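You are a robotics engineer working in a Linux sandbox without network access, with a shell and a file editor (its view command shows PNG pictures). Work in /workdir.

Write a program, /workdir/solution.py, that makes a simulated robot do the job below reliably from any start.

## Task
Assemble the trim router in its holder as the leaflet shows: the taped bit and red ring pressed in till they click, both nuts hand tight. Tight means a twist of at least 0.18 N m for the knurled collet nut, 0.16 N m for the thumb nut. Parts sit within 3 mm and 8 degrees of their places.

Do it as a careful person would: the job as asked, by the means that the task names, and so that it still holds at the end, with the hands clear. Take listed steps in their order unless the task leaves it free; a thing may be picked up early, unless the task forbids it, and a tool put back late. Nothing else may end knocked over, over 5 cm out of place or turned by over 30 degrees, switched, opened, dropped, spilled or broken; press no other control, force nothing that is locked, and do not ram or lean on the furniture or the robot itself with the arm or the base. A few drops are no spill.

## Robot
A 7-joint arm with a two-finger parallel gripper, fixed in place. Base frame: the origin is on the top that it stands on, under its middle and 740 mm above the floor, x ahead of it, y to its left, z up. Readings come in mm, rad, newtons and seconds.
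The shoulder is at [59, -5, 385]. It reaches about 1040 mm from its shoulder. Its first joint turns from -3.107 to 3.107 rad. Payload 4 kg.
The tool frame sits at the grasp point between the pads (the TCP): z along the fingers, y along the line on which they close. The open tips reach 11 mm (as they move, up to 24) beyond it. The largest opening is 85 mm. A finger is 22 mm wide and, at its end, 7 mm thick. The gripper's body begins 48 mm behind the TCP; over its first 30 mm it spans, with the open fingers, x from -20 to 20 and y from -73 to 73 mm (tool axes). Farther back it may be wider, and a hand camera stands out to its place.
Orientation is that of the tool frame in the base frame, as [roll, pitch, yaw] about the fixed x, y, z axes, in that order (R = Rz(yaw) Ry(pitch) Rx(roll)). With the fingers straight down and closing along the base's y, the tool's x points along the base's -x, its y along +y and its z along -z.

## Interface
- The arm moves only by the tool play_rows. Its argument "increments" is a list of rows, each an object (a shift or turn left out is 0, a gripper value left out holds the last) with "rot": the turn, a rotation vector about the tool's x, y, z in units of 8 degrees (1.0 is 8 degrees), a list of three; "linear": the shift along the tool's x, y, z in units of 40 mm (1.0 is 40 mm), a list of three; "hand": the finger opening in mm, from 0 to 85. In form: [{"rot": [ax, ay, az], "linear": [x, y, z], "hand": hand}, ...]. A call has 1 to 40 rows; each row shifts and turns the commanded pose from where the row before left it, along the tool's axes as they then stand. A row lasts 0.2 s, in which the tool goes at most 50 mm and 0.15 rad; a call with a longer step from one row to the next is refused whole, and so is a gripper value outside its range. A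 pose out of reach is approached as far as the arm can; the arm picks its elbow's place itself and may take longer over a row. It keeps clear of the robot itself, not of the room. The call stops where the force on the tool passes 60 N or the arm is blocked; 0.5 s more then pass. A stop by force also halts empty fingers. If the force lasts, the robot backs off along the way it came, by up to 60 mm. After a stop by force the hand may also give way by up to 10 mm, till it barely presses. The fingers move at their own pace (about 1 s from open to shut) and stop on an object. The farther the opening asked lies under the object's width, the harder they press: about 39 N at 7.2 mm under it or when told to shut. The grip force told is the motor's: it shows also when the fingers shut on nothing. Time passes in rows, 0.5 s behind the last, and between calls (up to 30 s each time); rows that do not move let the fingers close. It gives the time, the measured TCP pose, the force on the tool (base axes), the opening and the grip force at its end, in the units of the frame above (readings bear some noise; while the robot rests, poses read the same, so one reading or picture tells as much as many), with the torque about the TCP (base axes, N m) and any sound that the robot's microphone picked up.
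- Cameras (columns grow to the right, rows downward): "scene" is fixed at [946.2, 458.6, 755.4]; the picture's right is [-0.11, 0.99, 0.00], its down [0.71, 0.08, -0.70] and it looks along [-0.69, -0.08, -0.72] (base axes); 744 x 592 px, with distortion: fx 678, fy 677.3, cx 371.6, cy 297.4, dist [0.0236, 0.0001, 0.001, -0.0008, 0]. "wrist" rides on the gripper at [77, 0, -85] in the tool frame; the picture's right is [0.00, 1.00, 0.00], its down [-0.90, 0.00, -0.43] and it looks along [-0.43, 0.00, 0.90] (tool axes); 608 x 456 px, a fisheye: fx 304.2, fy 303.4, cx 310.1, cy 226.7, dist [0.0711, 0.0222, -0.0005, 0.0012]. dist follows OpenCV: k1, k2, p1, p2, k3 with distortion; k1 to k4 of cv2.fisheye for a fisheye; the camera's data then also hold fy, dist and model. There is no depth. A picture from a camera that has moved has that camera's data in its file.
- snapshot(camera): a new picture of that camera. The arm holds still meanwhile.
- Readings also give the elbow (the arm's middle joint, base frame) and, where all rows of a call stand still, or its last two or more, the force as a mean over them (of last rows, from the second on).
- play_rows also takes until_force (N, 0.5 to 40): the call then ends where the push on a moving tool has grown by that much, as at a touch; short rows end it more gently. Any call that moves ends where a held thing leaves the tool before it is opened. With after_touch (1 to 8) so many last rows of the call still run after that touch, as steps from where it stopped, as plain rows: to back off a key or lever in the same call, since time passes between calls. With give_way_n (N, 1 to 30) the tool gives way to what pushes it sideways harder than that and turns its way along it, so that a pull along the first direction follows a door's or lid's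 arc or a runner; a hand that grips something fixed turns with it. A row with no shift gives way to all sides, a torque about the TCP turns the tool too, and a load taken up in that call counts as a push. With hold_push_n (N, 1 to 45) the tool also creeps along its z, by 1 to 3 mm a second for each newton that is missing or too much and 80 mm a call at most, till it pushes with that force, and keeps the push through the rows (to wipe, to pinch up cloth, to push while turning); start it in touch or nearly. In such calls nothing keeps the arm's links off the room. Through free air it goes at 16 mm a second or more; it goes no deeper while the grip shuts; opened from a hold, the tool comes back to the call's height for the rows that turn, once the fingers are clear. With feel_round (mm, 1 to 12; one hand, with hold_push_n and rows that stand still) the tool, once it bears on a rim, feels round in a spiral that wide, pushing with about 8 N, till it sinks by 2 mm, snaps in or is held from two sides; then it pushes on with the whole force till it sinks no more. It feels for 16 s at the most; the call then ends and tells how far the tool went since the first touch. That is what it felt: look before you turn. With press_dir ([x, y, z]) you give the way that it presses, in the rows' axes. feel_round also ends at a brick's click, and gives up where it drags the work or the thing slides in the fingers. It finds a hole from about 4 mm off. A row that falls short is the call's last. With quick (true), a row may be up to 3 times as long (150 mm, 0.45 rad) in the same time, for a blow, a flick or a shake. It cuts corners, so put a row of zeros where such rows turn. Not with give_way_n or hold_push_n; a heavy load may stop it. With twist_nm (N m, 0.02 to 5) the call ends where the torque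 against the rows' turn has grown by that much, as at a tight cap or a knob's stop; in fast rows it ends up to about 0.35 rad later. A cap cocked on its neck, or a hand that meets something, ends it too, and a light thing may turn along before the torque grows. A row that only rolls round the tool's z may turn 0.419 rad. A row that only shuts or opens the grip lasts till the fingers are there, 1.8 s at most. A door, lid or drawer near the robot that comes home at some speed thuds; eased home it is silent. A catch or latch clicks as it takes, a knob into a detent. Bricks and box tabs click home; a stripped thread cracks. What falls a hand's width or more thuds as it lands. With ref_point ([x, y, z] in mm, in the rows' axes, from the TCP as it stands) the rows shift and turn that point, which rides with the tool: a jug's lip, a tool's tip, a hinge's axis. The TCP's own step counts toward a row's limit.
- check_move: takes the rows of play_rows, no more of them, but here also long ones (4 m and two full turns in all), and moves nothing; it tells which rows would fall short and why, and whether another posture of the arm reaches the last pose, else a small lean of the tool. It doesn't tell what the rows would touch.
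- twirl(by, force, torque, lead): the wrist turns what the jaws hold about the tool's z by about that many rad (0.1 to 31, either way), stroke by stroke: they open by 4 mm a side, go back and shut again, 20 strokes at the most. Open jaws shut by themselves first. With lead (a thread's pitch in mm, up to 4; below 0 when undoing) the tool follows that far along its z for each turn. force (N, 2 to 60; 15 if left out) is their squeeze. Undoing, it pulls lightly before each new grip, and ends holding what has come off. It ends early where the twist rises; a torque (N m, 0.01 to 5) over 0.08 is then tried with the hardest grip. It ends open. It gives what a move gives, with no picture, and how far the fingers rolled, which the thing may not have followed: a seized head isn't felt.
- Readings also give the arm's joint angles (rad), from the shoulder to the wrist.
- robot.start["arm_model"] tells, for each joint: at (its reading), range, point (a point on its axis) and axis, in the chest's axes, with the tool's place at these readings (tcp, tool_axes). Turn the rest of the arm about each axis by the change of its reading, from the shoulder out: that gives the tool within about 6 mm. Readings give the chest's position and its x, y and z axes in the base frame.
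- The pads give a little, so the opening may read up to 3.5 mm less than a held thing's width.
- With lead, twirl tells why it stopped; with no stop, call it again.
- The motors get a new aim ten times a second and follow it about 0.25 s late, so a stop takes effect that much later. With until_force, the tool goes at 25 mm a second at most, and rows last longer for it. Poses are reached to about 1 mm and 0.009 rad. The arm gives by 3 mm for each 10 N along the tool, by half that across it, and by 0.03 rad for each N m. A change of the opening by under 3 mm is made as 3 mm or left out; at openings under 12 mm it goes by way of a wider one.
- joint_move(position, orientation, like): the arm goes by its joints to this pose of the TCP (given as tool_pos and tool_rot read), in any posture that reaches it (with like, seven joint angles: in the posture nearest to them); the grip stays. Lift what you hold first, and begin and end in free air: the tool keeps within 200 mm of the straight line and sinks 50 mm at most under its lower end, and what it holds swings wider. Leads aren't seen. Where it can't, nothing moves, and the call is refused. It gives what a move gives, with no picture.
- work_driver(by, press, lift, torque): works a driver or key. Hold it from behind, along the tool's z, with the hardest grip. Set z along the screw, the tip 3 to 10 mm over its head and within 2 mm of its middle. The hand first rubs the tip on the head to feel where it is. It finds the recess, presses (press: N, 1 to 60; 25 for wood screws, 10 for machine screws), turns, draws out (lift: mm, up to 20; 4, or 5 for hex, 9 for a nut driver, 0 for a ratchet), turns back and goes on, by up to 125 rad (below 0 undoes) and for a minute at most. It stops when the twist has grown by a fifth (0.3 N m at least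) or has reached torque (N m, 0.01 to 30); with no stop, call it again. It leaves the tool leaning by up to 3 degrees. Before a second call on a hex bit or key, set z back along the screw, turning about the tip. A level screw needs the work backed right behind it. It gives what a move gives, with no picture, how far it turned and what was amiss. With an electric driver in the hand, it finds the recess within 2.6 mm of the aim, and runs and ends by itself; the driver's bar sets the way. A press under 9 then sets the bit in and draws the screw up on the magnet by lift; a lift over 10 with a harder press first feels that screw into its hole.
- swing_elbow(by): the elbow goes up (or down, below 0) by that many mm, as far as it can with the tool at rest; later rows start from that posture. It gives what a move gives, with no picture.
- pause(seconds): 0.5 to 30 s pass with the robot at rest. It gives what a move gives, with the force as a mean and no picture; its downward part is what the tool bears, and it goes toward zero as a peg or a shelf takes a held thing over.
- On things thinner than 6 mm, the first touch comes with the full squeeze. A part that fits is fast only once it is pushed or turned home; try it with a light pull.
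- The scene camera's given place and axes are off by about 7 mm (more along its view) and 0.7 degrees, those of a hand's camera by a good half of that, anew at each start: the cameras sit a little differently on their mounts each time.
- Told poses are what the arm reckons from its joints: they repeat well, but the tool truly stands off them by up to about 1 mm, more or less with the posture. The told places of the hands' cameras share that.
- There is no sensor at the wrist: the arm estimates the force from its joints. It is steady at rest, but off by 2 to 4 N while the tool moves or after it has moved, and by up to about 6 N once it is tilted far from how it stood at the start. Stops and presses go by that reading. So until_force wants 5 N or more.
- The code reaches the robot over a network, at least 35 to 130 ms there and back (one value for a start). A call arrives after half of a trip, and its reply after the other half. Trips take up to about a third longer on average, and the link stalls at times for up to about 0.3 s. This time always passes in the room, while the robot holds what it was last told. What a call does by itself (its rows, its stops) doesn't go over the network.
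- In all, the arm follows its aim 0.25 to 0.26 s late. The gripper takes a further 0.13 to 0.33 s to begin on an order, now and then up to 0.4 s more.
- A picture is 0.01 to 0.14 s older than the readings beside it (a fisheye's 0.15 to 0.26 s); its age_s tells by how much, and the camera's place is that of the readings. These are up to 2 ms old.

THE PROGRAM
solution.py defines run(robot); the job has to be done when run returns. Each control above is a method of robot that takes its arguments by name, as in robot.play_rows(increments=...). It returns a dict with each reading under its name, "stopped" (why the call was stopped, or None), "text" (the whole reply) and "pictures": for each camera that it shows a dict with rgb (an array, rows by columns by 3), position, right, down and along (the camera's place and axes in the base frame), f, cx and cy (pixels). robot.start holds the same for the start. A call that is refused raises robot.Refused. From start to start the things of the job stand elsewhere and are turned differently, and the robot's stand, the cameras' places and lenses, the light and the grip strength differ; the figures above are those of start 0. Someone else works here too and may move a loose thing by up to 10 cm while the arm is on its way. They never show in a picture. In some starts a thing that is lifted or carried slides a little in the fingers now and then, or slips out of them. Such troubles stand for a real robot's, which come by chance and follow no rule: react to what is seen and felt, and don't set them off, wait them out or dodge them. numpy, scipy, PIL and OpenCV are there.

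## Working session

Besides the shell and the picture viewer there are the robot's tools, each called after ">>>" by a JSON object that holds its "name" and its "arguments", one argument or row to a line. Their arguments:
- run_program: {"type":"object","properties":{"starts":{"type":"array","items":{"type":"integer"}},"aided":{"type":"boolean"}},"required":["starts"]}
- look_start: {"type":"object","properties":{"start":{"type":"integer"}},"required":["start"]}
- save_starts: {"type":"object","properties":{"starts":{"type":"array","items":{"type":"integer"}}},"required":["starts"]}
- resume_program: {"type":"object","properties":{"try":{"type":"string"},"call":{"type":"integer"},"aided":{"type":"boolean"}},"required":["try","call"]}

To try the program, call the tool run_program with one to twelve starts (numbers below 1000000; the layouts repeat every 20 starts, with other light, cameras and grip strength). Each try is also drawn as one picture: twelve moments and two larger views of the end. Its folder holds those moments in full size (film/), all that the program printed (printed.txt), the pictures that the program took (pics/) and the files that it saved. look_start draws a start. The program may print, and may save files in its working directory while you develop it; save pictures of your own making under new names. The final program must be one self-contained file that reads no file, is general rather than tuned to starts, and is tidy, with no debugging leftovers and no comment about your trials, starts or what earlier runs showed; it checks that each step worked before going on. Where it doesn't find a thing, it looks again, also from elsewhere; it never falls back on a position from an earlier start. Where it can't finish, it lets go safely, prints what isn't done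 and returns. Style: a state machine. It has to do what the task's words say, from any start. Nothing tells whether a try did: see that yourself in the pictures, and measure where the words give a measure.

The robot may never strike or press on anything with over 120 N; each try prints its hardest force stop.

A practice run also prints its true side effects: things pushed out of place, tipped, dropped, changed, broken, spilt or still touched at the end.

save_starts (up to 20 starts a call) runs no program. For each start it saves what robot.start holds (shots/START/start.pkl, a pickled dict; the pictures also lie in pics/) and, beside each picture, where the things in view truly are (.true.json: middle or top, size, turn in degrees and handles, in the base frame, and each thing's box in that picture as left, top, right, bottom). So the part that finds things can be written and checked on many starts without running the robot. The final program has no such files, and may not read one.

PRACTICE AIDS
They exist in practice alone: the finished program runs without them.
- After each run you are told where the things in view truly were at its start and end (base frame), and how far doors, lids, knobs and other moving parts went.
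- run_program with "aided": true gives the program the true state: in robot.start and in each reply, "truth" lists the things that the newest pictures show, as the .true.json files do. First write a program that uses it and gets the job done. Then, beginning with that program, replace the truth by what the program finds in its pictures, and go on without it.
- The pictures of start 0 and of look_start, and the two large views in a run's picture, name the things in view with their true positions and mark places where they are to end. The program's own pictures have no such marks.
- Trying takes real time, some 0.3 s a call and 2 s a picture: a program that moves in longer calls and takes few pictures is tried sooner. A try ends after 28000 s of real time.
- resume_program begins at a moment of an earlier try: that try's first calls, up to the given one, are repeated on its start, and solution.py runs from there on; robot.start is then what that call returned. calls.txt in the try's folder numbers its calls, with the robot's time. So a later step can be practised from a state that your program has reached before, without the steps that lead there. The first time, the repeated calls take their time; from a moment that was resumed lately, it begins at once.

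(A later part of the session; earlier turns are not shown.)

View /workdir/pics/tmp.png

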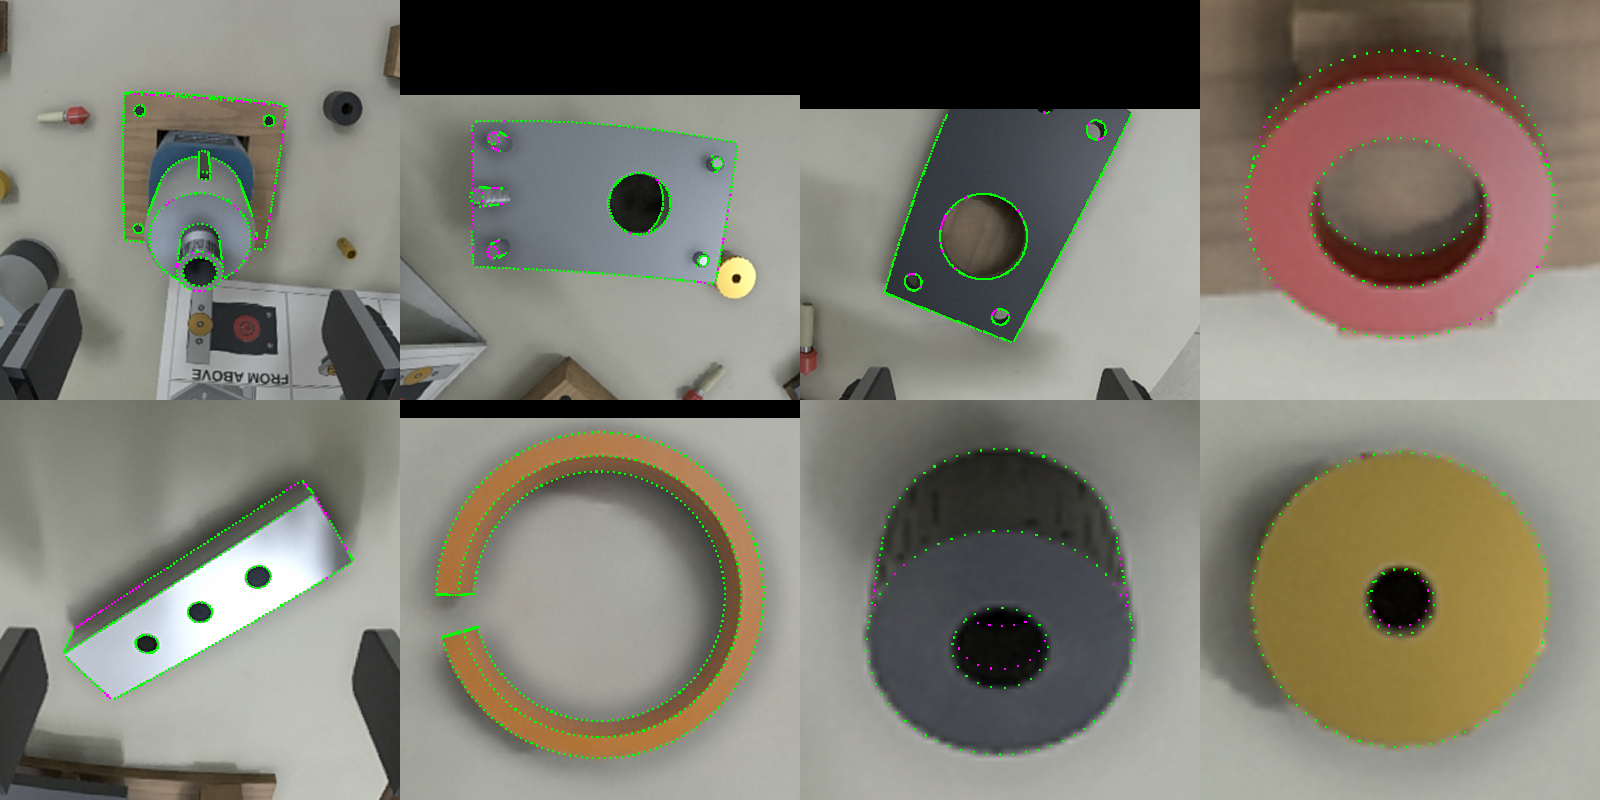

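```bash
cd /workdir; ls; ls dev src runs pics; cat src/a_shapes.py
```

```text
dev
kin.py
pics
runs
shots
solution.py
src
start0
tab.py
dev:
T8.pkl
bitpics.pkl
cam.py
cv8.pkl
e1.py
e2.py
e3.py
h1.py
load.py
m1.py
m2.py
m3.py
m4.py
m5.py
meas.py
mk.sh
t1.py
v.pkl
wb.pkl
xlib.py

pics:
leaf0.png
scenes0.png
scenes1.png
scenes2.png
scenes3.png
scenes4.png
tmp.png
tmp2.png
tmp3.png
wrists.png

runs:
002_start18
003_start2
004_start8
005_start8

src:
a_shapes.py
b_seeing.py
"""Assembles the trim router in its holder, in the order of the leaflet.

The program knows the shapes of the parts and finds them by fitting their edges to
the pictures of the hand camera. A state machine takes each part through the same
round: find, pick up, carry, seat, fasten, inspect. Lengths are in mm, angles in rad,
poses are 4 x 4 matrices in the base frame unless said otherwise.
"""
import enum
import functools
import itertools
from dataclasses import dataclass, field

import cv2
import numpy as np
from scipy.spatial.transform import Rotation

X, Y, Z = np.eye(3)
DEGREE = np.pi / 180


# ------------------------------------------------------------------------ poses

def frame(at=(0, 0, 0), turn=(0, 0, 0)):
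    pose = np.eye(4)
    pose[:3, :3] = cv2.Rodrigues(np.array(turn, float))[0]
    pose[:3, 3] = at
    return pose


def turned(axis, angle):
    return frame(turn=np.multiply(axis, angle))


def raised(pose, height):
    return frame(Z * height) @ pose


def inverse(pose):
    return np.linalg.inv(pose)


def placed(pose, points):
    return np.asarray(points, float) @ pose[:3, :3].T + pose[:3, 3]


def turn_of(pose):
    return Rotation.from_matrix(pose[:3, :3]).as_rotvec()


def yaw_of(pose):
    return np.arctan2(pose[1, 0], pose[0, 0])


def tilt_of(pose):
    return np.arccos(np.clip(pose[2, 2], -1, 1))


def wrapped(angle):
    return (angle + np.pi) % (2 * np.pi) - np.pi


def norm(vectors):
    return np.linalg.norm(vectors, axis=-1)


# ----------------------------------------------------------------------- shapes

def line_edge(start, end, step):
    start, end = np.asarray(start, float), np.asarray(end, float)
    length = norm(end - start)
    count = max(2, int(length / step))
    share = (np.arange(count)[:, None] + 1) / (count + 1)
    return start + share * (end - start), np.tile((end - start) / length, (count, 1))


def circle_edge(x, y, z, radius, step):
    angle = np.linspace(0, 2 * np.pi, max(10, int(2 * np.pi * radius / step)), endpoint=False)
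    cos, sin, one = np.cos(angle), np.sin(angle), np.ones(len(angle))
    return np.c_[x + radius * cos, y + radius * sin, z * one], np.c_[-sin, cos, 0 * one]


class Round:
    """A turned solid, given by (z, radius) pairs, with a bore and a slit toward -y."""

    def __init__(self, *outline, at=(0, 0), bore=0.0, slit=0.0, blunt=()):
        self.z, self.radius = np.array(outline, float).T
        self.at, self.bore, self.slit, self.blunt = np.array(at, float), bore, slit, blunt

    def distance(self, points):
        """About how far points lie outside; below zero inside."""
        x, y, z = points[..., 0] - self.at[0], points[..., 1] - self.at[1], points[..., 2]
        radius = np.hypot(x, y)
        outside = np.maximum(radius - np.interp(z, self.z, self.radius),
                             np.maximum(self.z[0] - z, z - self.z[-1]))
        if self.bore:
            outside = np.maximum(outside, self.bore - radius)
        if self.slit:
            outside = np.maximum(outside, -y * self.slit - np.abs(x))
        return outside

    def edges(self, eye, step):
        rims = [(z, r) for z, r in zip(self.z, self.radius) if r and z not in self.blunt]
        rims += [(z, self.bore) for z in self.z[[0, -1]] if self.bore]
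        found = [circle_edge(*self.at, z, r, step) for z, r in rims]
        away = eye[:2] - self.at
        for i in range(len(self.z) - 1):
            z, r = self.z[i:i + 2], self.radius[i:i + 2]
            cos = (r[0] + (r[1] - r[0]) / (z[1] - z[0]) * (eye[2] - z[0])) / max(norm(away), 1e-6)
            if abs(cos) < 1 and z[1] - z[0] > 2.5:
                for angle in np.arctan2(away[1], away[0]) + np.array([-1, 1]) * np.arccos(cos):
                    ends = np.c_[self.at + np.outer(r, [np.cos(angle), np.sin(angle)]), z]
                    found.append(line_edge(*ends, step))
        if self.slit:
            solid = [np.abs(p[:, 0] - self.at[0]) > (self.at[1] - p[:, 1]) * self.slit
                     for p, _ in found]
            found = [(p[keep], t[keep]) for (p, t), keep in zip(found, solid)]
            for side in (-self.slit, self.slit):
                corners = [np.r_[self.at + r * np.array([side, -1]) / np.hypot(side, 1), z]
                           for r, z in ((self.bore, self.z[0]), (self.bore, self.z[-1]),
                                        (self.radius[-1], self.z[-1]), (self.radius[0], self.z[0]))]
                found += [line_edge(corners[i - 1], corners[i], step / 2) for i in range(4)]
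        return found

    def skin(self, step):
        levels = np.linspace(self.z[0], self.z[-1], 2 + int((self.z[-1] - self.z[0]) / step))
        rings = [(z, np.interp(z, self.z, self.radius)) for z in levels]
        rings += [(z, (r + self.bore) / 2) for z, r in zip(self.z[[0, -1]], self.radius[[0, -1]])]
        return np.vstack([circle_edge(*self.at, z, r, step)[0] for z, r in rings])


class Slab:
    """A box, given by its ranges along x, y and z, with (x, y, radius) holes along z."""

    def __init__(self, x, y, z, holes=(), sharp=True):
        self.low, self.high = np.sort(np.array([x, y, z], float)).T
        self.holes, self.sharp = holes, sharp

    def distance(self, points):
        outside = np.maximum(self.low - points, points - self.high).max(axis=-1)
        for x, y, radius in self.holes:
            outside = np.maximum(outside, radius - np.hypot(points[..., 0] - x, points[..., 1] - y))
        return outside

    def edges(self, eye, step):
        if not self.sharp:
            return []
        corners = np.array(list(itertools.product(*zip(self.low, self.high))))
        found = [line_edge(corners[i], corners[i + bit], step)
                 for i in range(8) for bit in (1, 2, 4) if not i & bit]
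        face = self.high[2] if eye[2] > self.high[2] else self.low[2]
        return found + [circle_edge(x, y, face, radius, step * 0.7) for x, y, radius in self.holes]

    def skin(self, step):
        lines = [np.linspace(a, b, 2 + int((b - a) / step)) for a, b in zip(self.low, self.high)]
        grid = np.stack(np.meshgrid(*lines), axis=-1).reshape(-1, 3)
        return grid[((grid == self.low) | (grid == self.high)).any(axis=1)]


class Shape:
    """A union of solids. The first `painted` of them have the colour `paint`."""

    def __init__(self, *solids, paint=None, painted=1):
        self.solids, self.paint, self.painted = solids, paint, painted
        self.skin = np.vstack([solid.skin(9) for solid in solids])
        self.middle = (self.skin.min(axis=0) + self.skin.max(axis=0)) / 2
        self.radius = norm(self.skin - self.middle).max()

    def distance(self, points):
        return np.min([solid.distance(points) for solid in self.solids], axis=0)

    def edges(self, eye, step):
        """Points and tangents of the edges and outlines that an eye at this place may see."""
        found = [edge for solid in self.solids for edge in solid.edges(eye, step)]
        return np.vstack([points for points, _ in found]), np.vstack([way for _, way in found])


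@dataclass(eq=False)
class Body:
    """A shape at a pose; `match` is the share of its edges that the pictures showed there."""
    shape: Shape
    pose: np.ndarray
    match: float = 0.0

    @property
    def middle(self):
        return placed(self.pose, self.shape.middle)

    def distance(self, points):
        return self.shape.distance(placed(inverse(self.pose), points))


def tip_reach(width):
    """How far the finger tips stand beyond the TCP at this opening."""
    return np.sqrt(57.5 ** 2 - (width / 2 - 5.5) ** 2) - 32.8


@functools.lru_cache(maxsize=None)
def hand_shape(width):
    """The gripper with its cameras and the wrist, in the tool frame."""
    tip, half = tip_reach(width), width / 2
    solids = [Slab((-20, 20), (-40, 40), (-92, -48)), Round((-310, 45), (-88, 45)),
              Slab((45, 108), (-18, 18), (-125, -84)), Slab((-62, -40), (-22, 22), (-126, -86)),
              Slab((40, 82), (-47, 47), (-178, -138))]
    for side in (-1, 1):
        solids += [Slab((-11, 11), side * (half + np.array([0, 7.5])), (tip - 38, tip)),
                   Slab((-9, 9), side * (half + np.array([5, 13])), (tip - 38, tip - 12)),
                   Slab((-19, 19), side * (half + np.array([0, 20])), (tip - 55, tip - 34)),
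                   Slab((-20, 20), side * np.array([max(half - 8, 0), max(half + 32, 65)]),
                        (-92, tip - 42 if half > 30 else tip - 52))]
    return Shape(*solids)


PIN_HOLES = ((-42, 19), (-42, -19), (38, 20), (38, -20), (38, 0))

HOLDER = Shape(Slab((-55, 55), (-55, 55), (0, 35),
                    [(x, y, 3.75) for x in (-44, 44) for y in (-44, 44)]), paint="wood")
MOTOR = Shape(Slab((-30, 30), (-30, 30), (6, 81), sharp=False),
              Round((81.2, 25), (132, 25), (137, 22), blunt=[132]),
              Round((137.1, 8.5), (162, 8.5), bore=6.25),
              Slab((-2.5, 2.5), (-28, -24.8), (81.2, 126.2)), paint="blue")
COLLET = Shape(Round((0, 5.75), (23.3, 5.75), bore=4.05), paint="brass")
COLLET_NUT = Shape(Round((0, 12.8), (15, 12.8), bore=8.8, blunt=[15]),
                   Round((15, 12.8), (18.3, 12.8), bore=4.6, blunt=[15]), paint="black", painted=2)
BIT = Shape(Round((29, 5.6), (31, 6.8), (39.3, 6.8), (46, 0), blunt=[31]),
            Round((0, 2.7), (1.5, 3.75), (25.5, 3.75), blunt=[1.5]),
            Round((25.5, 3.2), (29, 3.2), blunt=[25.5, 29]), paint="red")
COLLAR = Shape(Round((0, 29.55), (13.8, 29.55), bore=25.4, slit=0.135), paint="orange")
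BASE = Shape(Slab((-51, 51), (-29, 29), (80, 86), [(-15.2, 0, 12)]),
             Round((0, 29.5), (34, 29.5), at=(-15.2, 0), bore=25.4, slit=0.135),
             Round((34, 29.3), (80, 29.3), at=(-15.2, 0), bore=25.4, blunt=[34, 80]),
             *[Round((86, 3), (top - 1, 3), (top, 2), at=at, blunt=[86, top - 1])
               for at, top in zip(PIN_HOLES, (91.6, 91.6, 101, 101, 118))], paint="steel")
PLATE = Shape(Slab((-51, 51), (-29, 29), (0, 6),
                   [(-15.1, 0, 16.1)] + [(x, y, 3.5) for x, y in PIN_HOLES]), paint="black")
RING = Shape(Round((0, 15.5), (6, 15.5), bore=8.9), paint="red")
FENCE = Shape(Slab((-12, 12), (-45, 45), (0, 14), [(0, y, 3.5) for y in (-20, 0, 20)]),
              paint="steel")
THUMB_NUT = Shape(Round((0, 13.5), (16, 13.5), bore=3.05), paint="brass")
BLOCK = Shape(Slab((-50, 50), (-20, 20), (0, 18), [(-25, 0, 4.4), (25, 0, 6.3)]), paint="wood")
```

```bash
cd /workdir; cat src/b_seeing.py
```

```text
# ----------------------------------------------------------------------- seeing

class Shot:
    """One picture with its camera. `mount` corrects the camera's told pose."""

    def __init__(self, picture, mount=np.eye(4), hand=None):
        self.picture, self.hand = picture, hand
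        self.told = np.eye(4)
        axes = np.column_stack([picture["right"], picture["down"], picture["along"]])
        self.told[:3, :3] = Rotation.from_matrix(axes).as_matrix()
        self.told[:3, 3] = picture["position"]
        self.camera = self.told @ mount
        self.focal = np.array([picture["f"], picture.get("fy", picture["f"])])
        self.centre = np.array([picture["cx"], picture["cy"]])
        self.lens = np.array(picture.get("dist", np.zeros(5)), float)
        self.fisheye = picture.get("model") == "fisheye"
        self.rgb = cv2.GaussianBlur(picture["rgb"].astype(np.float32), (0, 0), 0.6)
        self.size = np.array(self.rgb.shape[1::-1])

    @property
    def eye(self):
        return self.camera[:3, 3]

    def project(self, points, camera=None):
        camera = self.camera if camera is None else camera
        seen = (points - camera[:3, 3]) @ camera[:3, :3]
        side, k = norm(seen[..., :2]) + 1e-9, self.lens
        if self.fisheye:
            angle = np.arctan2(side, seen[..., 2])
            bent = angle * np.polyval([k[3], k[2], k[1], k[0], 1], angle ** 2)
        else:
            slope = side / np.maximum(seen[..., 2], 1e-3)
            bent = slope * np.polyval([k[4], k[1], k[0], 1], slope ** 2)
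        return seen[..., :2] * (bent / side)[..., None] * self.focal + self.centre

    def rays(self, pixels):
        flat = (np.asarray(pixels, float) - self.centre) / self.focal
        bent, k = norm(flat) + 1e-9, self.lens
        terms = [k[3], k[2], k[1], k[0], 1] if self.fisheye else [k[4], k[1], k[0], 1]
        straight = bent
        for _ in range(8):
            straight = bent / np.polyval(terms, straight ** 2)
        angle = straight if self.fisheye else np.arctan(straight)
        seen = np.concatenate([flat * (np.sin(angle) / bent)[..., None],
                               np.cos(angle)[..., None]], axis=-1)
        return seen @ self.camera[:3, :3].T

    def point_at(self, pixels, height):
        """Where the rays of these pixels meet a level plane."""
        rays = self.rays(pixels)
        return self.eye + rays * (height - self.eye[2]) / np.minimum(rays[..., 2:], -0.05)

    def inside(self, pixels, margin=3):
        return ((pixels > margin) & (pixels < self.size - 1 - margin)).all(axis=-1)

    def pixel_size(self, point):
        return norm(point - self.eye) / self.focal[0]

    def shows(self, points, bodies):
        """Which points lie in the picture and are hidden neither by a body nor by the hand."""
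        pixels = self.project(points)
        free = self.inside(pixels)
        if self.hand is not None:
            free &= sample(self.hand_outline, pixels) < 0.5
        ways = self.eye - points
        ways /= norm(ways)[:, None]
        for body in bodies:
            along = ((body.middle - points) * ways).sum(axis=1)
            near = norm(points + ways * np.maximum(along, 0)[:, None] - body.middle)
            test = free & (near < body.shape.radius)
            if test.any():
                first = max(0.0, along[test].min() - body.shape.radius)
                steps = np.r_[0.5, 1.1, np.arange(first + 2, along[test].max() + body.shape.radius,
                                                  1.2 + body.shape.radius / 40)]
                trail = points[test, None] + ways[test, None] * steps[:, None]
                free[test] = body.distance(trail).min(axis=1) > -0.12
        return free

    def hand_outline(self):
        mask = np.zeros(self.size[::-1], np.uint8)
        for solid in self.hand.shape.solids[:1] + self.hand.shape.solids[5:]:
            pixels = self.project(placed(self.hand.pose, solid.skin(12)))
            cv2.fillConvexPoly(mask, cv2.convexHull(pixels.round().astype(np.int32)), 1)
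        return cv2.dilate(mask, np.ones((3, 3), np.uint8)).astype(np.float32)

    def edge_maps(self):
        """For each of eight directions, how clearly an edge crosses it at each pixel."""
        dx, dy = (cv2.Sobel(self.rgb, cv2.CV_32F, i, 1 - i, scale=0.125) for i in (1, 0))
        xx, xy, yy = (dx * dx).sum(axis=2), (dx * dy).sum(axis=2), (dy * dy).sum(axis=2)
        slopes = [np.sqrt(np.abs(xx * c * c + 2 * xy * c * s + yy * s * s), dtype=np.float32)
                  for c, s in ((np.cos(a), np.sin(a)) for a in np.arange(8) * np.pi / 8)]
        clear = [np.maximum(slopes[i] - 1.3 * slopes[i - 4] - 0.7, 0) for i in range(8)]
        return np.array([cv2.GaussianBlur(c / (c + 4), (0, 0), 0.7) for c in clear])


def sample(image, pixels):
    flat = np.asarray(pixels, np.float32).reshape(-1, 1, 2)
    rows = [cv2.remap(image, flat[i:i + 30000], None, cv2.INTER_LINEAR,
                      borderMode=cv2.BORDER_REPLICATE) for i in range(0, len(flat), 30000)]
    return np.concatenate(rows).reshape(np.shape(pixels)[:-1] + image.shape[2:])


class Outline:
    """The edges of a body that one picture should show, and where it does show them."""

    def __init__(self, shot, body, others=(), spacing=3.0):
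        self.shot, self.body = shot, body
        points, ways = body.shape.edges(placed(inverse(body.pose), shot.eye),
                                        spacing * shot.pixel_size(body.middle))
        world = placed(body.pose, points)
        shown = shot.shows(world, [body, *others]) & (world[:, 2] > -1)
        self.points, self.ways = points[shown], ways[shown]

    def trace(self):
        """The edge points in the picture, with the directions across them."""
        pixels = self.shot.project(placed(self.body.pose, self.points))
        along = self.shot.project(placed(self.body.pose, self.points + 0.1 * self.ways)) - pixels
        along /= norm(along)[:, None] + 1e-9
        return pixels, np.c_[-along[:, 1], along[:, 0]]

    def snap(self, reach):
        """Looks across each edge point, up to `reach` pixels, for the nearest clear edge."""
        pixels, self.across = self.trace()
        if not len(pixels):
            self.found, self.weight, self.offset = pixels, np.zeros(0), np.zeros(0)
            return
        steps = np.arange(-reach - 1, reach + 1.01, 0.25)
        line = pixels[:, None] + self.across[:, None] * steps[:, None]
        along = (self.across[:, ::-1] * [1, -1])[:, None]
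        profile = sum(sample(self.shot.rgb, line + along * side) for side in (-1, 0, 1)) / 3
        slope = cv2.GaussianBlur(norm(profile[:, 4:] - profile[:, :-4]), (5, 1), 1)
        before, here, after = slope[:, :-2], slope[:, 1:-1], slope[:, 2:]
        steps = steps[3:-3]
        peaks = here * (here >= before) * (here > after)
        best = np.arange(len(pixels)), np.argmax(peaks * np.exp(-(steps / reach) ** 2), axis=1)
        bend = np.minimum(before[best] - 2 * here[best] + after[best], -1e-6)
        self.offset = steps[best[1]] + np.clip((before - after)[best] / (2 * bend), -1, 1) / 4
        self.found = pixels + self.across * self.offset[:, None]
        self.weight = np.clip((peaks[best] - 2.5) / 12, 0, 1)

    def misses(self, pose, camera):
        """How far, in pixels, the edges found lie from those of the body at this pose."""
        pixels = self.shot.project(placed(pose, self.points), camera)
        return ((pixels - self.found) * self.across).sum(axis=1)

    def agreement(self):
        return np.sqrt(self.weight) * np.exp(-(self.offset / 0.9) ** 4)


def solve(misses, weights, spread, start, scale):
    """Robust least squares over small corrections, each with the spread that it may have."""
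    free = np.flatnonzero(spread)
    change = start.copy()
    for _ in range(4):
        error = misses(change)
        nudges = np.eye(len(spread))[free] * 1e-4
        slopes = np.array([(misses(change + nudge) - error) / 1e-4 for nudge in nudges])
        trust = weights / (1 + (error / scale) ** 2) ** 2
        prior = 1 / spread[free] ** 2
        change[free] -= np.linalg.solve((slopes * trust) @ slopes.T + np.diag(prior),
                                        (slopes * trust) @ error + prior * change[free])
    return change


def fit(body, shots, spread, others=(), axes=np.eye(4), reaches=(4, 2.5, 1.5, 1.5)):
    """The body moved so that its edges lie on those in the pictures.

    `spread` tells how far it may shift along and turn about the three `axes`.
    """
    pivot = frame(body.middle, turn_of(axes))
    local = inverse(pivot) @ body.pose
    spread, change = np.array(spread, float), np.zeros(6)
    fitted = Body(body.shape, body.pose)

    def moved(by):
        return pivot @ frame(by[:3], by[3:]) @ local

    def misses(by):
        return np.concatenate([o.misses(moved(by), o.shot.camera) for o in outlines])

    for i, reach in enumerate(reaches):
        if i in (0, 2):
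            outlines = [Outline(shot, fitted, others) for shot in shots]
        for outline in outlines:
            outline.snap(reach)
        weights = np.concatenate([outline.weight for outline in outlines])
        change = solve(misses, weights, spread, change, reach / 2)
        fitted.pose = moved(change)
    for outline in outlines:
        outline.snap(1.5)
    agreement = np.concatenate([outline.agreement() for outline in outlines])
    fitted.match = agreement.sum() / max(len(agreement), 20 * len(shots))
    return fitted


def best_shift(outline, reach):
    """The shift in the picture, up to `reach` pixels, that lays most of an outline on edges."""
    pixels, across = outline.trace()
    if len(pixels) < 10:
        return 0.0, np.zeros(2)
    steps = np.arange(-reach, reach + 1)
    bins = np.round(np.arctan2(across[:, 1], across[:, 0]) / (np.pi / 8)).astype(int) % 8
    columns, rows = (np.clip(pixels[:, i, None].round().astype(int) + steps, 0,
                             outline.shot.size[i] - 1) for i in (0, 1))
    score = outline.shot.edge_maps[bins[:, None, None], rows[:, :, None], columns[:, None, :]]
    score = score.mean(axis=0)
    row, column = np.unravel_index(score.argmax(), score.shape)
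    return score[row, column], steps[[column, row]]


def search(shape, poses, shot, reach, spread, others=(), keep=3):
    """Tries a shape at these poses, each shifted level by up to `reach` mm; the best fit."""
    tried = []
    for pose in poses:
        body = Body(shape, pose)
        pixels = int(min(45, reach / shot.pixel_size(body.middle)) + 1)
        score, shift = best_shift(Outline(shot, body, others, spacing=5), pixels)
        middle = shot.point_at(shot.project(body.middle) + shift, body.middle[2])
        tried.append((score, Body(shape, frame(middle - body.middle) @ pose)))
    tried.sort(key=lambda entry: -entry[0])
    return max((fit(body, [shot], spread, others) for _, body in tried[:keep]),
               key=lambda body: body.match)


def calibrate(shots, holder, motor):
    """Finds the hand camera's true mount from views all round the motor.

    Corrects the shots and the two bodies in place and returns the mount.
    """
    bodies, loose = [holder, motor], (12, 12, 12, 0.02, 0.02, 0.03)
    outlines = []
    for shot, (i, body) in itertools.product(shots, enumerate(bodies)):
        others = [bodies[1 - i]] if body is holder else []
        outline = Outline(shot, search(body.shape, [body.pose], shot, 14, loose, others), others)
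        outline.snap(1.5)
        outline.weight *= outline.body.match > 0.4
        outline.body = body
        outlines.append(outline)
    starts = {body: body.pose for body in bodies}

    def poses(by):
        together = frame((by[6], by[7], 0), Z * by[8])
        return {holder: starts[holder] @ together,
                motor: starts[motor] @ together @ frame((by[9], by[10], 0), Z * by[11])}

    def misses(by):
        mount, now = frame(by[:3], by[3:6]), poses(by)
        return np.concatenate([o.misses(now[o.body], o.shot.told @ mount) for o in outlines])

    spread = np.array([5, 5, 8, 0.01, 0.01, 0.01, 20, 20, 0.1, 0.5, 0.5, 0.01])
    change = np.zeros(12)
    for scale in (20, 3, 1, 0.75, 0.75):
        change = solve(misses, np.concatenate([o.weight for o in outlines]), spread, change, scale)
        mount = frame(change[:3], change[3:6])
        for shot in shots:
            shot.camera = shot.told @ mount
        for body, pose in poses(change).items():
            body.pose = pose
        if scale < 5:
            outlines = [Outline(shot, body, [motor] if body is holder else [])
                        for shot in shots for body in bodies]
            for outline in outlines:
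                outline.snap(1 + scale / 1.5)
    for body in bodies:
        body.match = np.concatenate([o.agreement() for o in outlines if o.body is body]).mean()
    return mount
```

```bash
cd /workdir; cat dev/xlib.py; cat dev/load.py; cat dev/t1.py; cat dev/mk.sh; cat tab.py
```

```text
import numpy as np, pickle, time
from scipy.spatial.transform import Rotation as Ro
def rv(v): return Ro.from_rotvec(v).as_matrix()
def unit(v): v=np.asarray(v,float); return v/np.linalg.norm(v)
def down(yaw):
    c,s=np.cos(yaw),np.sin(yaw)
    return np.array([[c,s,0],[s,-c,0],[0,0,-1.]])
CAMP=np.array([76.2,0.3,-84.7]); CAMA=unit([-0.43,0,0.903])
class X:
    def __init__(s,robot):
        s.r=robot; s.last=robot.start; s.log=[]; s.shots=[]
        s.truth={}
        s.upd(robot.start)
    def upd(s,o):
        s.last=o
        if 'tool_pos' in o:
            s.p=np.array(o['tool_pos'],float); s.R=Ro.from_euler('xyz',o['tool_rot']).as_matrix()
        for t in o.get('truth',[]) or []:
            s.truth[t['name']]=t
        return o
    def rows(s,p1,R1,p0=None,R0=None,v=45,w=0.14,hand=None):
        p0=s.p if p0 is None else p0; R0=s.R if R0 is None else R0
        d=np.asarray(p1,float)-p0; r=Ro.from_matrix(R0.T@R1).as_rotvec()
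        n=max(1,int(np.ceil(max(np.linalg.norm(d)/v,np.linalg.norm(r)/w))))
        out=[]
        for i in range(n):
            Ra=R0@rv(r*i/n)
            row={'linear':(Ra.T@d/n/40).tolist(),'rot':(r/n/np.radians(8)).tolist()}
            if hand is not None: row['hand']=float(hand)
            out.append(row)
        return out
    def go(s,p1,R1=None,v=45,w=0.14,hand=None,still=0,say=True,**kw):
        R1=s.R if R1 is None else R1
        rows=s.rows(p1,R1,v=v,w=w,hand=hand)+[{}]*still
        for i in range(0,len(rows),40):
            o=s.upd(s.r.play_rows(increments=rows[i:i+40],**kw))
            if o['stopped']: break
        if say: s.say('go',o,np.asarray(p1,float),R1)
        return o
    def say(s,tag,o,p1=None,R1=None):
        e='' if p1 is None else f" err {np.round(s.p-p1,1)} {np.round(np.degrees(Ro.from_matrix(s.R@R1.T).as_rotvec()),1)}"
        print(tag,f"t={o['time']:.1f}",np.round(s.p,1),e,'F',o['ft_force'],'M',o['moment'],'w',o['gripper_width'],o['finger_force'],'q',o.get('joint angles'),'|',o['stopped'], {k:v for k,v in o.items() if k not in ('text','pictures','truth','time','tool_pos','tool_rot','ft_force','moment','gripper_width','finger_force','joint angles','stopped','elbow','chest position','chest axes')})
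    def jm(s,p1,R1,like=None):
        kw={} if like is None else {'like':list(map(float,like))}
        o=s.upd(s.r.joint_move(position=list(map(float,p1)),orientation=Ro.from_matrix(R1).as_euler('xyz').tolist(),**kw))
        s.say('jm',o,np.asarray(p1,float),R1); return o
    def hand(s,w):
        o=s.upd(s.r.play_rows(increments=[{'hand':float(w)}])); s.say('hand',o); return o
    def snap(s,tag,cam='wrist'):
        o=s.r.snapshot(camera=cam); s.upd(o)
        pic=dict(o['pictures'][cam]); pic['tag']=tag; pic['p']=s.p.copy(); pic['R']=s.R.copy(); pic['truth']=o.get('truth'); pic['w']=o.get('gripper_width')
        s.shots.append(pic); return pic
    def save(s,name='shots.pkl'):
        pickle.dump(s.shots,open(name,'wb'))
    def view_pose(s,target,dist,direction,yaw):
        """tool pose whose camera looks along direction at target; tool x is toward yaw as far as it can"""
        a=unit(direction); x=np.array([np.cos(yaw),np.sin(yaw),0.])
        y=unit(np.cross(a,x)); up=np.cross(y,a)
        Rc=np.column_stack([up,y,a])
        Rt=np.column_stack([np.cross([0,1,0],CAMA),[0,1,0],CAMA])
        R=Rc@Rt.T
        return np.asarray(target,float)-a*dist-R@CAMP,R

class Arm:
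    def __init__(s,start):
        m=start['arm_model']; s.at=np.array(m['at']); s.rng=np.array(m['range'])
        C=np.array(start['chest position']); s.pt=np.array(m['point'])+C; s.ax=np.array([unit(a) for a in m['axis']])
        s.tcp=np.array(m['tcp'])+C; s.R=Ro.from_matrix(np.array(m['tool_axes']).T).as_matrix()
    def fk(s,q):
        R=np.eye(3); t=np.zeros(3); P=[];A=[]
        for i in range(7):
            P.append(R@s.pt[i]+t); A.append(R@s.ax[i])
            Ri=rv(s.ax[i]*(q[i]-s.at[i])); t=t+R@(s.pt[i]-Ri@s.pt[i]); R=R@Ri
        return R@s.tcp+t,R@s.R,np.array(P),np.array(A)
    def ik(s,p,R):
        w=p-R[:,2]*309; az=np.arctan2(w[1],w[0]-60)
        yaw=np.arctan2(R[1,1],R[0,1])+np.pi/2
        q=np.array([az,0.6,0,1.5,0,1.0,(yaw-az+np.pi)%(2*np.pi)-np.pi]); 
        for it in range(60):
            pp,RR,P,A=s.fk(q)
            e=np.r_[(p-pp)/300,Ro.from_matrix(R@RR.T).as_rotvec(),-q[2]*0.05]
            J=np.zeros((7,7)); J[:3]=np.cross(A,pp-P).T/300; J[3:6]=A.T; J[6,2]=0.05
            dq=np.linalg.solve(J.T@J+1e-5*np.eye(7),J.T@e); dq*=min(1,0.4/np.abs(dq).max())
            q=np.clip(q+dq,s.rng[:,0],s.rng[:,1])
            if np.abs(dq).max()<1e-5: break
        return q,np.linalg.norm(e[:6])*300

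def azim(p): return np.arctan2(p[1],p[0]-60)
def wrap(a): return (a+np.pi)%(2*np.pi)-np.pi
def split(p,R):
    z=R[:,2]; ax=np.cross([0,0,-1.],z); n=np.linalg.norm(ax); lean=ax/n*np.arctan2(n,-z[2]) if n>1e-9 else np.zeros(3)
    D=rv(lean).T@R; yaw=np.arctan2(D[1,0],D[0,0]); az=azim(p-z*309)
    return lean,az+wrap(yaw-az)
def path(x,pts,hand=None,v=45,w=0.14,**kw):
    rows=[]; p0,R0=x.p,x.R
    for p1,R1 in pts:
        p1=np.asarray(p1,float)
        l0,y0=split(p0,R0); l1,y1=split(p1,R1)
        n=max(1,int(np.ceil(max(np.linalg.norm(p1-p0)/v,(np.linalg.norm(l1-l0)+abs(y1-y0))/w))))
        pa,Ra=p0,R0
        for i in range(1,n+1):
            t=i/n; pb=p0+(p1-p0)*t; Rb=rv(l0+(l1-l0)*t)@down(y0+(y1-y0)*t)
            row={'linear':(Ra.T@(pb-pa)/40).tolist(),'rot':(Ro.from_matrix(Ra.T@Rb).as_rotvec()/np.radians(8)).tolist()}
            if hand is not None: row['hand']=float(hand)
            rows.append(row); pa,Ra=pb,Rb
        p0,R0=p1,R1
    for i in range(0,len(rows),40):
        o=x.upd(x.r.play_rows(increments=rows[i:i+40],**kw))
        if o['stopped']: break
    x.say('path',o,p1,R1); return o
def hand_points():
    P=[]
    for z in (11,-15,-45):
        for y in (-1,1):
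            for xx in (-12,12): P.append([xx,y*(52 if z>0 else 73),z])
    for z in (-50,-80):
        for y in (-73,-40,0,40,73):
            for xx in (-22,22): P.append([xx,y,z])
    for z in (-65,-110,-180):
        for y in (-25,25) if z>-150 else (-48,0,48):
            for xx in (-80,-50,50,75,100): P.append([xx,y,z])
    for z in (-100,-150,-200,-300):
        for a in np.arange(8)*np.pi/4: P.append([48*np.cos(a),48*np.sin(a),z])
    return np.array(P,float)
HP=hand_points()
def clear(x,p,R):
    W=HP@R.T+p; best=W[:,2].min()
    for n,t in x.truth.items():
        c=np.array(t['centre']); a=np.radians(t['yaw']); Q=(W-c)@rv([0,0,a]); h=np.array(t['size'])/2
        if n=='leaflet':
            Q[:,1]=Q[:,1]-np.clip(W[:,2],0,265)*0.42
        d=np.linalg.norm(np.maximum(np.abs(Q)-h,0),axis=1).min(); best=min(best,d)
    return best
import sys,pickle,time,json,glob,os
for f in sorted(glob.glob('/workdir/src/[a-y]_*.py')): exec(compile(open(f).read(),f,'exec'))
from PIL import Image, ImageDraw
np.set_printoptions(precision=2,suppress=True,linewidth=200)
def sheet(ims,cols,name,labels=None):
    w,h=ims[0].size; rows=(len(ims)+cols-1)//cols
    S=Image.new('RGB',(w*cols,h*rows))
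    for i,im in enumerate(ims):
        S.paste(im,((i%cols)*w,(i//cols)*h))
        if labels: ImageDraw.Draw(S).text(((i%cols)*w+3,(i//cols)*h+3),str(labels[i]),fill=(255,255,0))
    S.save('/workdir/pics/'+name)
def overlay(shot,bodies,others=(),size=400,half=None,centre=None,dots=True):
    c=bodies[0].middle if centre is None else centre; half=half or bodies[0].shape.radius*1.3
    uv=shot.project(c); h=half/shot.pixel_size(c)
    rgb=(255*(shot.picture['rgb']/255.)**.8).astype(np.uint8)
    im=Image.fromarray(rgb).transform((size,size),Image.EXTENT,(uv[0]-h+.5,uv[1]-h+.5,uv[0]+h+.5,uv[1]+h+.5),Image.BICUBIC); d=ImageDraw.Draw(im)
    for b in bodies if dots else []:
        o=Outline(shot,b,[x for x in list(bodies)+list(others) if x is not b]); o.snap(1.5)
        for u,a in zip((o.trace()[0]-uv+h)*size/(2*h),o.agreement()): d.rectangle([u[0]-.6,u[1]-.6,u[0]+.6,u[1]+.6],fill=(0,255,0) if a>.4 else (255,0,255))
    return im
def show(p): return f"{p[:3,3]} yaw {np.degrees(yaw_of(p)):.2f} tilt {np.degrees(tilt_of(p)):.2f}"
exec(open('load.py').read())
S=pickle.load(open('../runs/004_start8/shots.pkl','rb')); T=pickle.load(open('T8.pkl','rb'))
def mk(s,mount=np.eye(4)):
    t=np.eye(4); t[:3,:3]=s['R']; t[:3,3]=s['p']; return Shot(s,mount,Body(hand_shape(85),t))
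for idx in ([1,2,4,5],[6,8,9,11],[0,1,3,4]):
    sh=[mk(S[i]) for i in idx]
    p=frame((88,-374,0),Z*np.radians(-88.5)); h,m=Body(HOLDER,p),Body(MOTOR,p)
    t=time.time(); mount=calibrate(sh,h,m); print(time.time()-t,mount[:3,3],np.degrees(turn_of(mount)),show(h.pose),show(m.pose),h.match,m.match)
ims=[overlay(sh[1],[m,h])]
for n,shape,z,yaws in [('trimmer base',BASE,0,36),('sole plate',PLATE,16,36),('insert ring',RING,16,1),('edge fence',FENCE,0,36),('depth collar',COLLAR,0,36),('knurled collet nut',COLLET_NUT,0,1),('thumb nut',THUMB_NUT,0,1)]:
    k=[mk(s,mount) for s in S if s['tag'].startswith(n)]
    for sh in k[:4]:
        t=time.time()
        b=search(shape,[frame(np.r_[T[n]['centre'][:2],z]+[4,-3,0],Z*a) for a in np.arange(yaws)*2*np.pi/yaws],sh,10,(10,10,0,0,0,0.3))
        print(n,show(b.pose),round(b.match,2),round(time.time()-t,2))
    ims.append(overlay(sh,[b]))
sheet(ims,4,'tmp.png')
#!/bin/bash
cd /workdir/dev; cat xlib.py "$@" > ../solution.py
import json,pickle,numpy as np
allT={}
for s in range(20):
    T={}
    for c in ['scene','wrist']:
        for t in json.load(open(f'/workdir/shots/{s}/pics/000_{c}.true.json'))['things']:
            T[t['name']]=t
    allT[s]=T
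names=sorted({n for T in allT.values() for n in T})
print(names)
for n in names:
    for s in range(20):
        if n in allT[s]:
            t=dict(allT[s][n]); print(n,s,t); break
for s in range(20):
    T=allT[s]
    ref=T.get('trimmer motor')
    if ref is None: print(s,'no motor'); continue
    a=np.radians(ref['yaw']); R=np.array([[np.cos(a),np.sin(a)],[-np.sin(a),np.cos(a)]])
    c=np.array(ref['centre'][:2])
    out=f"{s:2d} motor {c} yaw {ref['yaw']} robot {np.round(R@(-c))} "
    for n in names:
        if n in T and n!='trimmer motor':
            p=R@(np.array(T[n]['centre'][:2])-c)
            out+=f" {n.split()[-1]}({p[0]:.0f},{p[1]:.0f},{(T[n]['yaw']-ref['yaw']+180)%360-180:.0f})"
    print(out)
print()
for s in range(20):
    T=allT[s]
    print(s,' '.join(f"{n.split()[0][:4]}{n.split()[-1][:4]}:{np.hypot(t['centre'][0]-60,t['centre'][1]):.0f}" for n,t in sorted(T.items())))
for s in range(20):
    d=pickle.load(open(f'/workdir/shots/{s}/start.pkl','rb'))
    w=d['pictures']['wrist']; c=d['pictures']['scene']
    from scipy.spatial.transform import Rotation as Ro
    R=Ro.from_euler('xyz',d['tool_rot']).as_matrix()
    print(s,w['f'],w['fy'],w['cx'],w['cy'],w['dist'],np.round(R.T@(w['position']-np.array(d['tool_pos'])),1),np.round(R.T@w['along'],3),c['f'],c['model'])
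```

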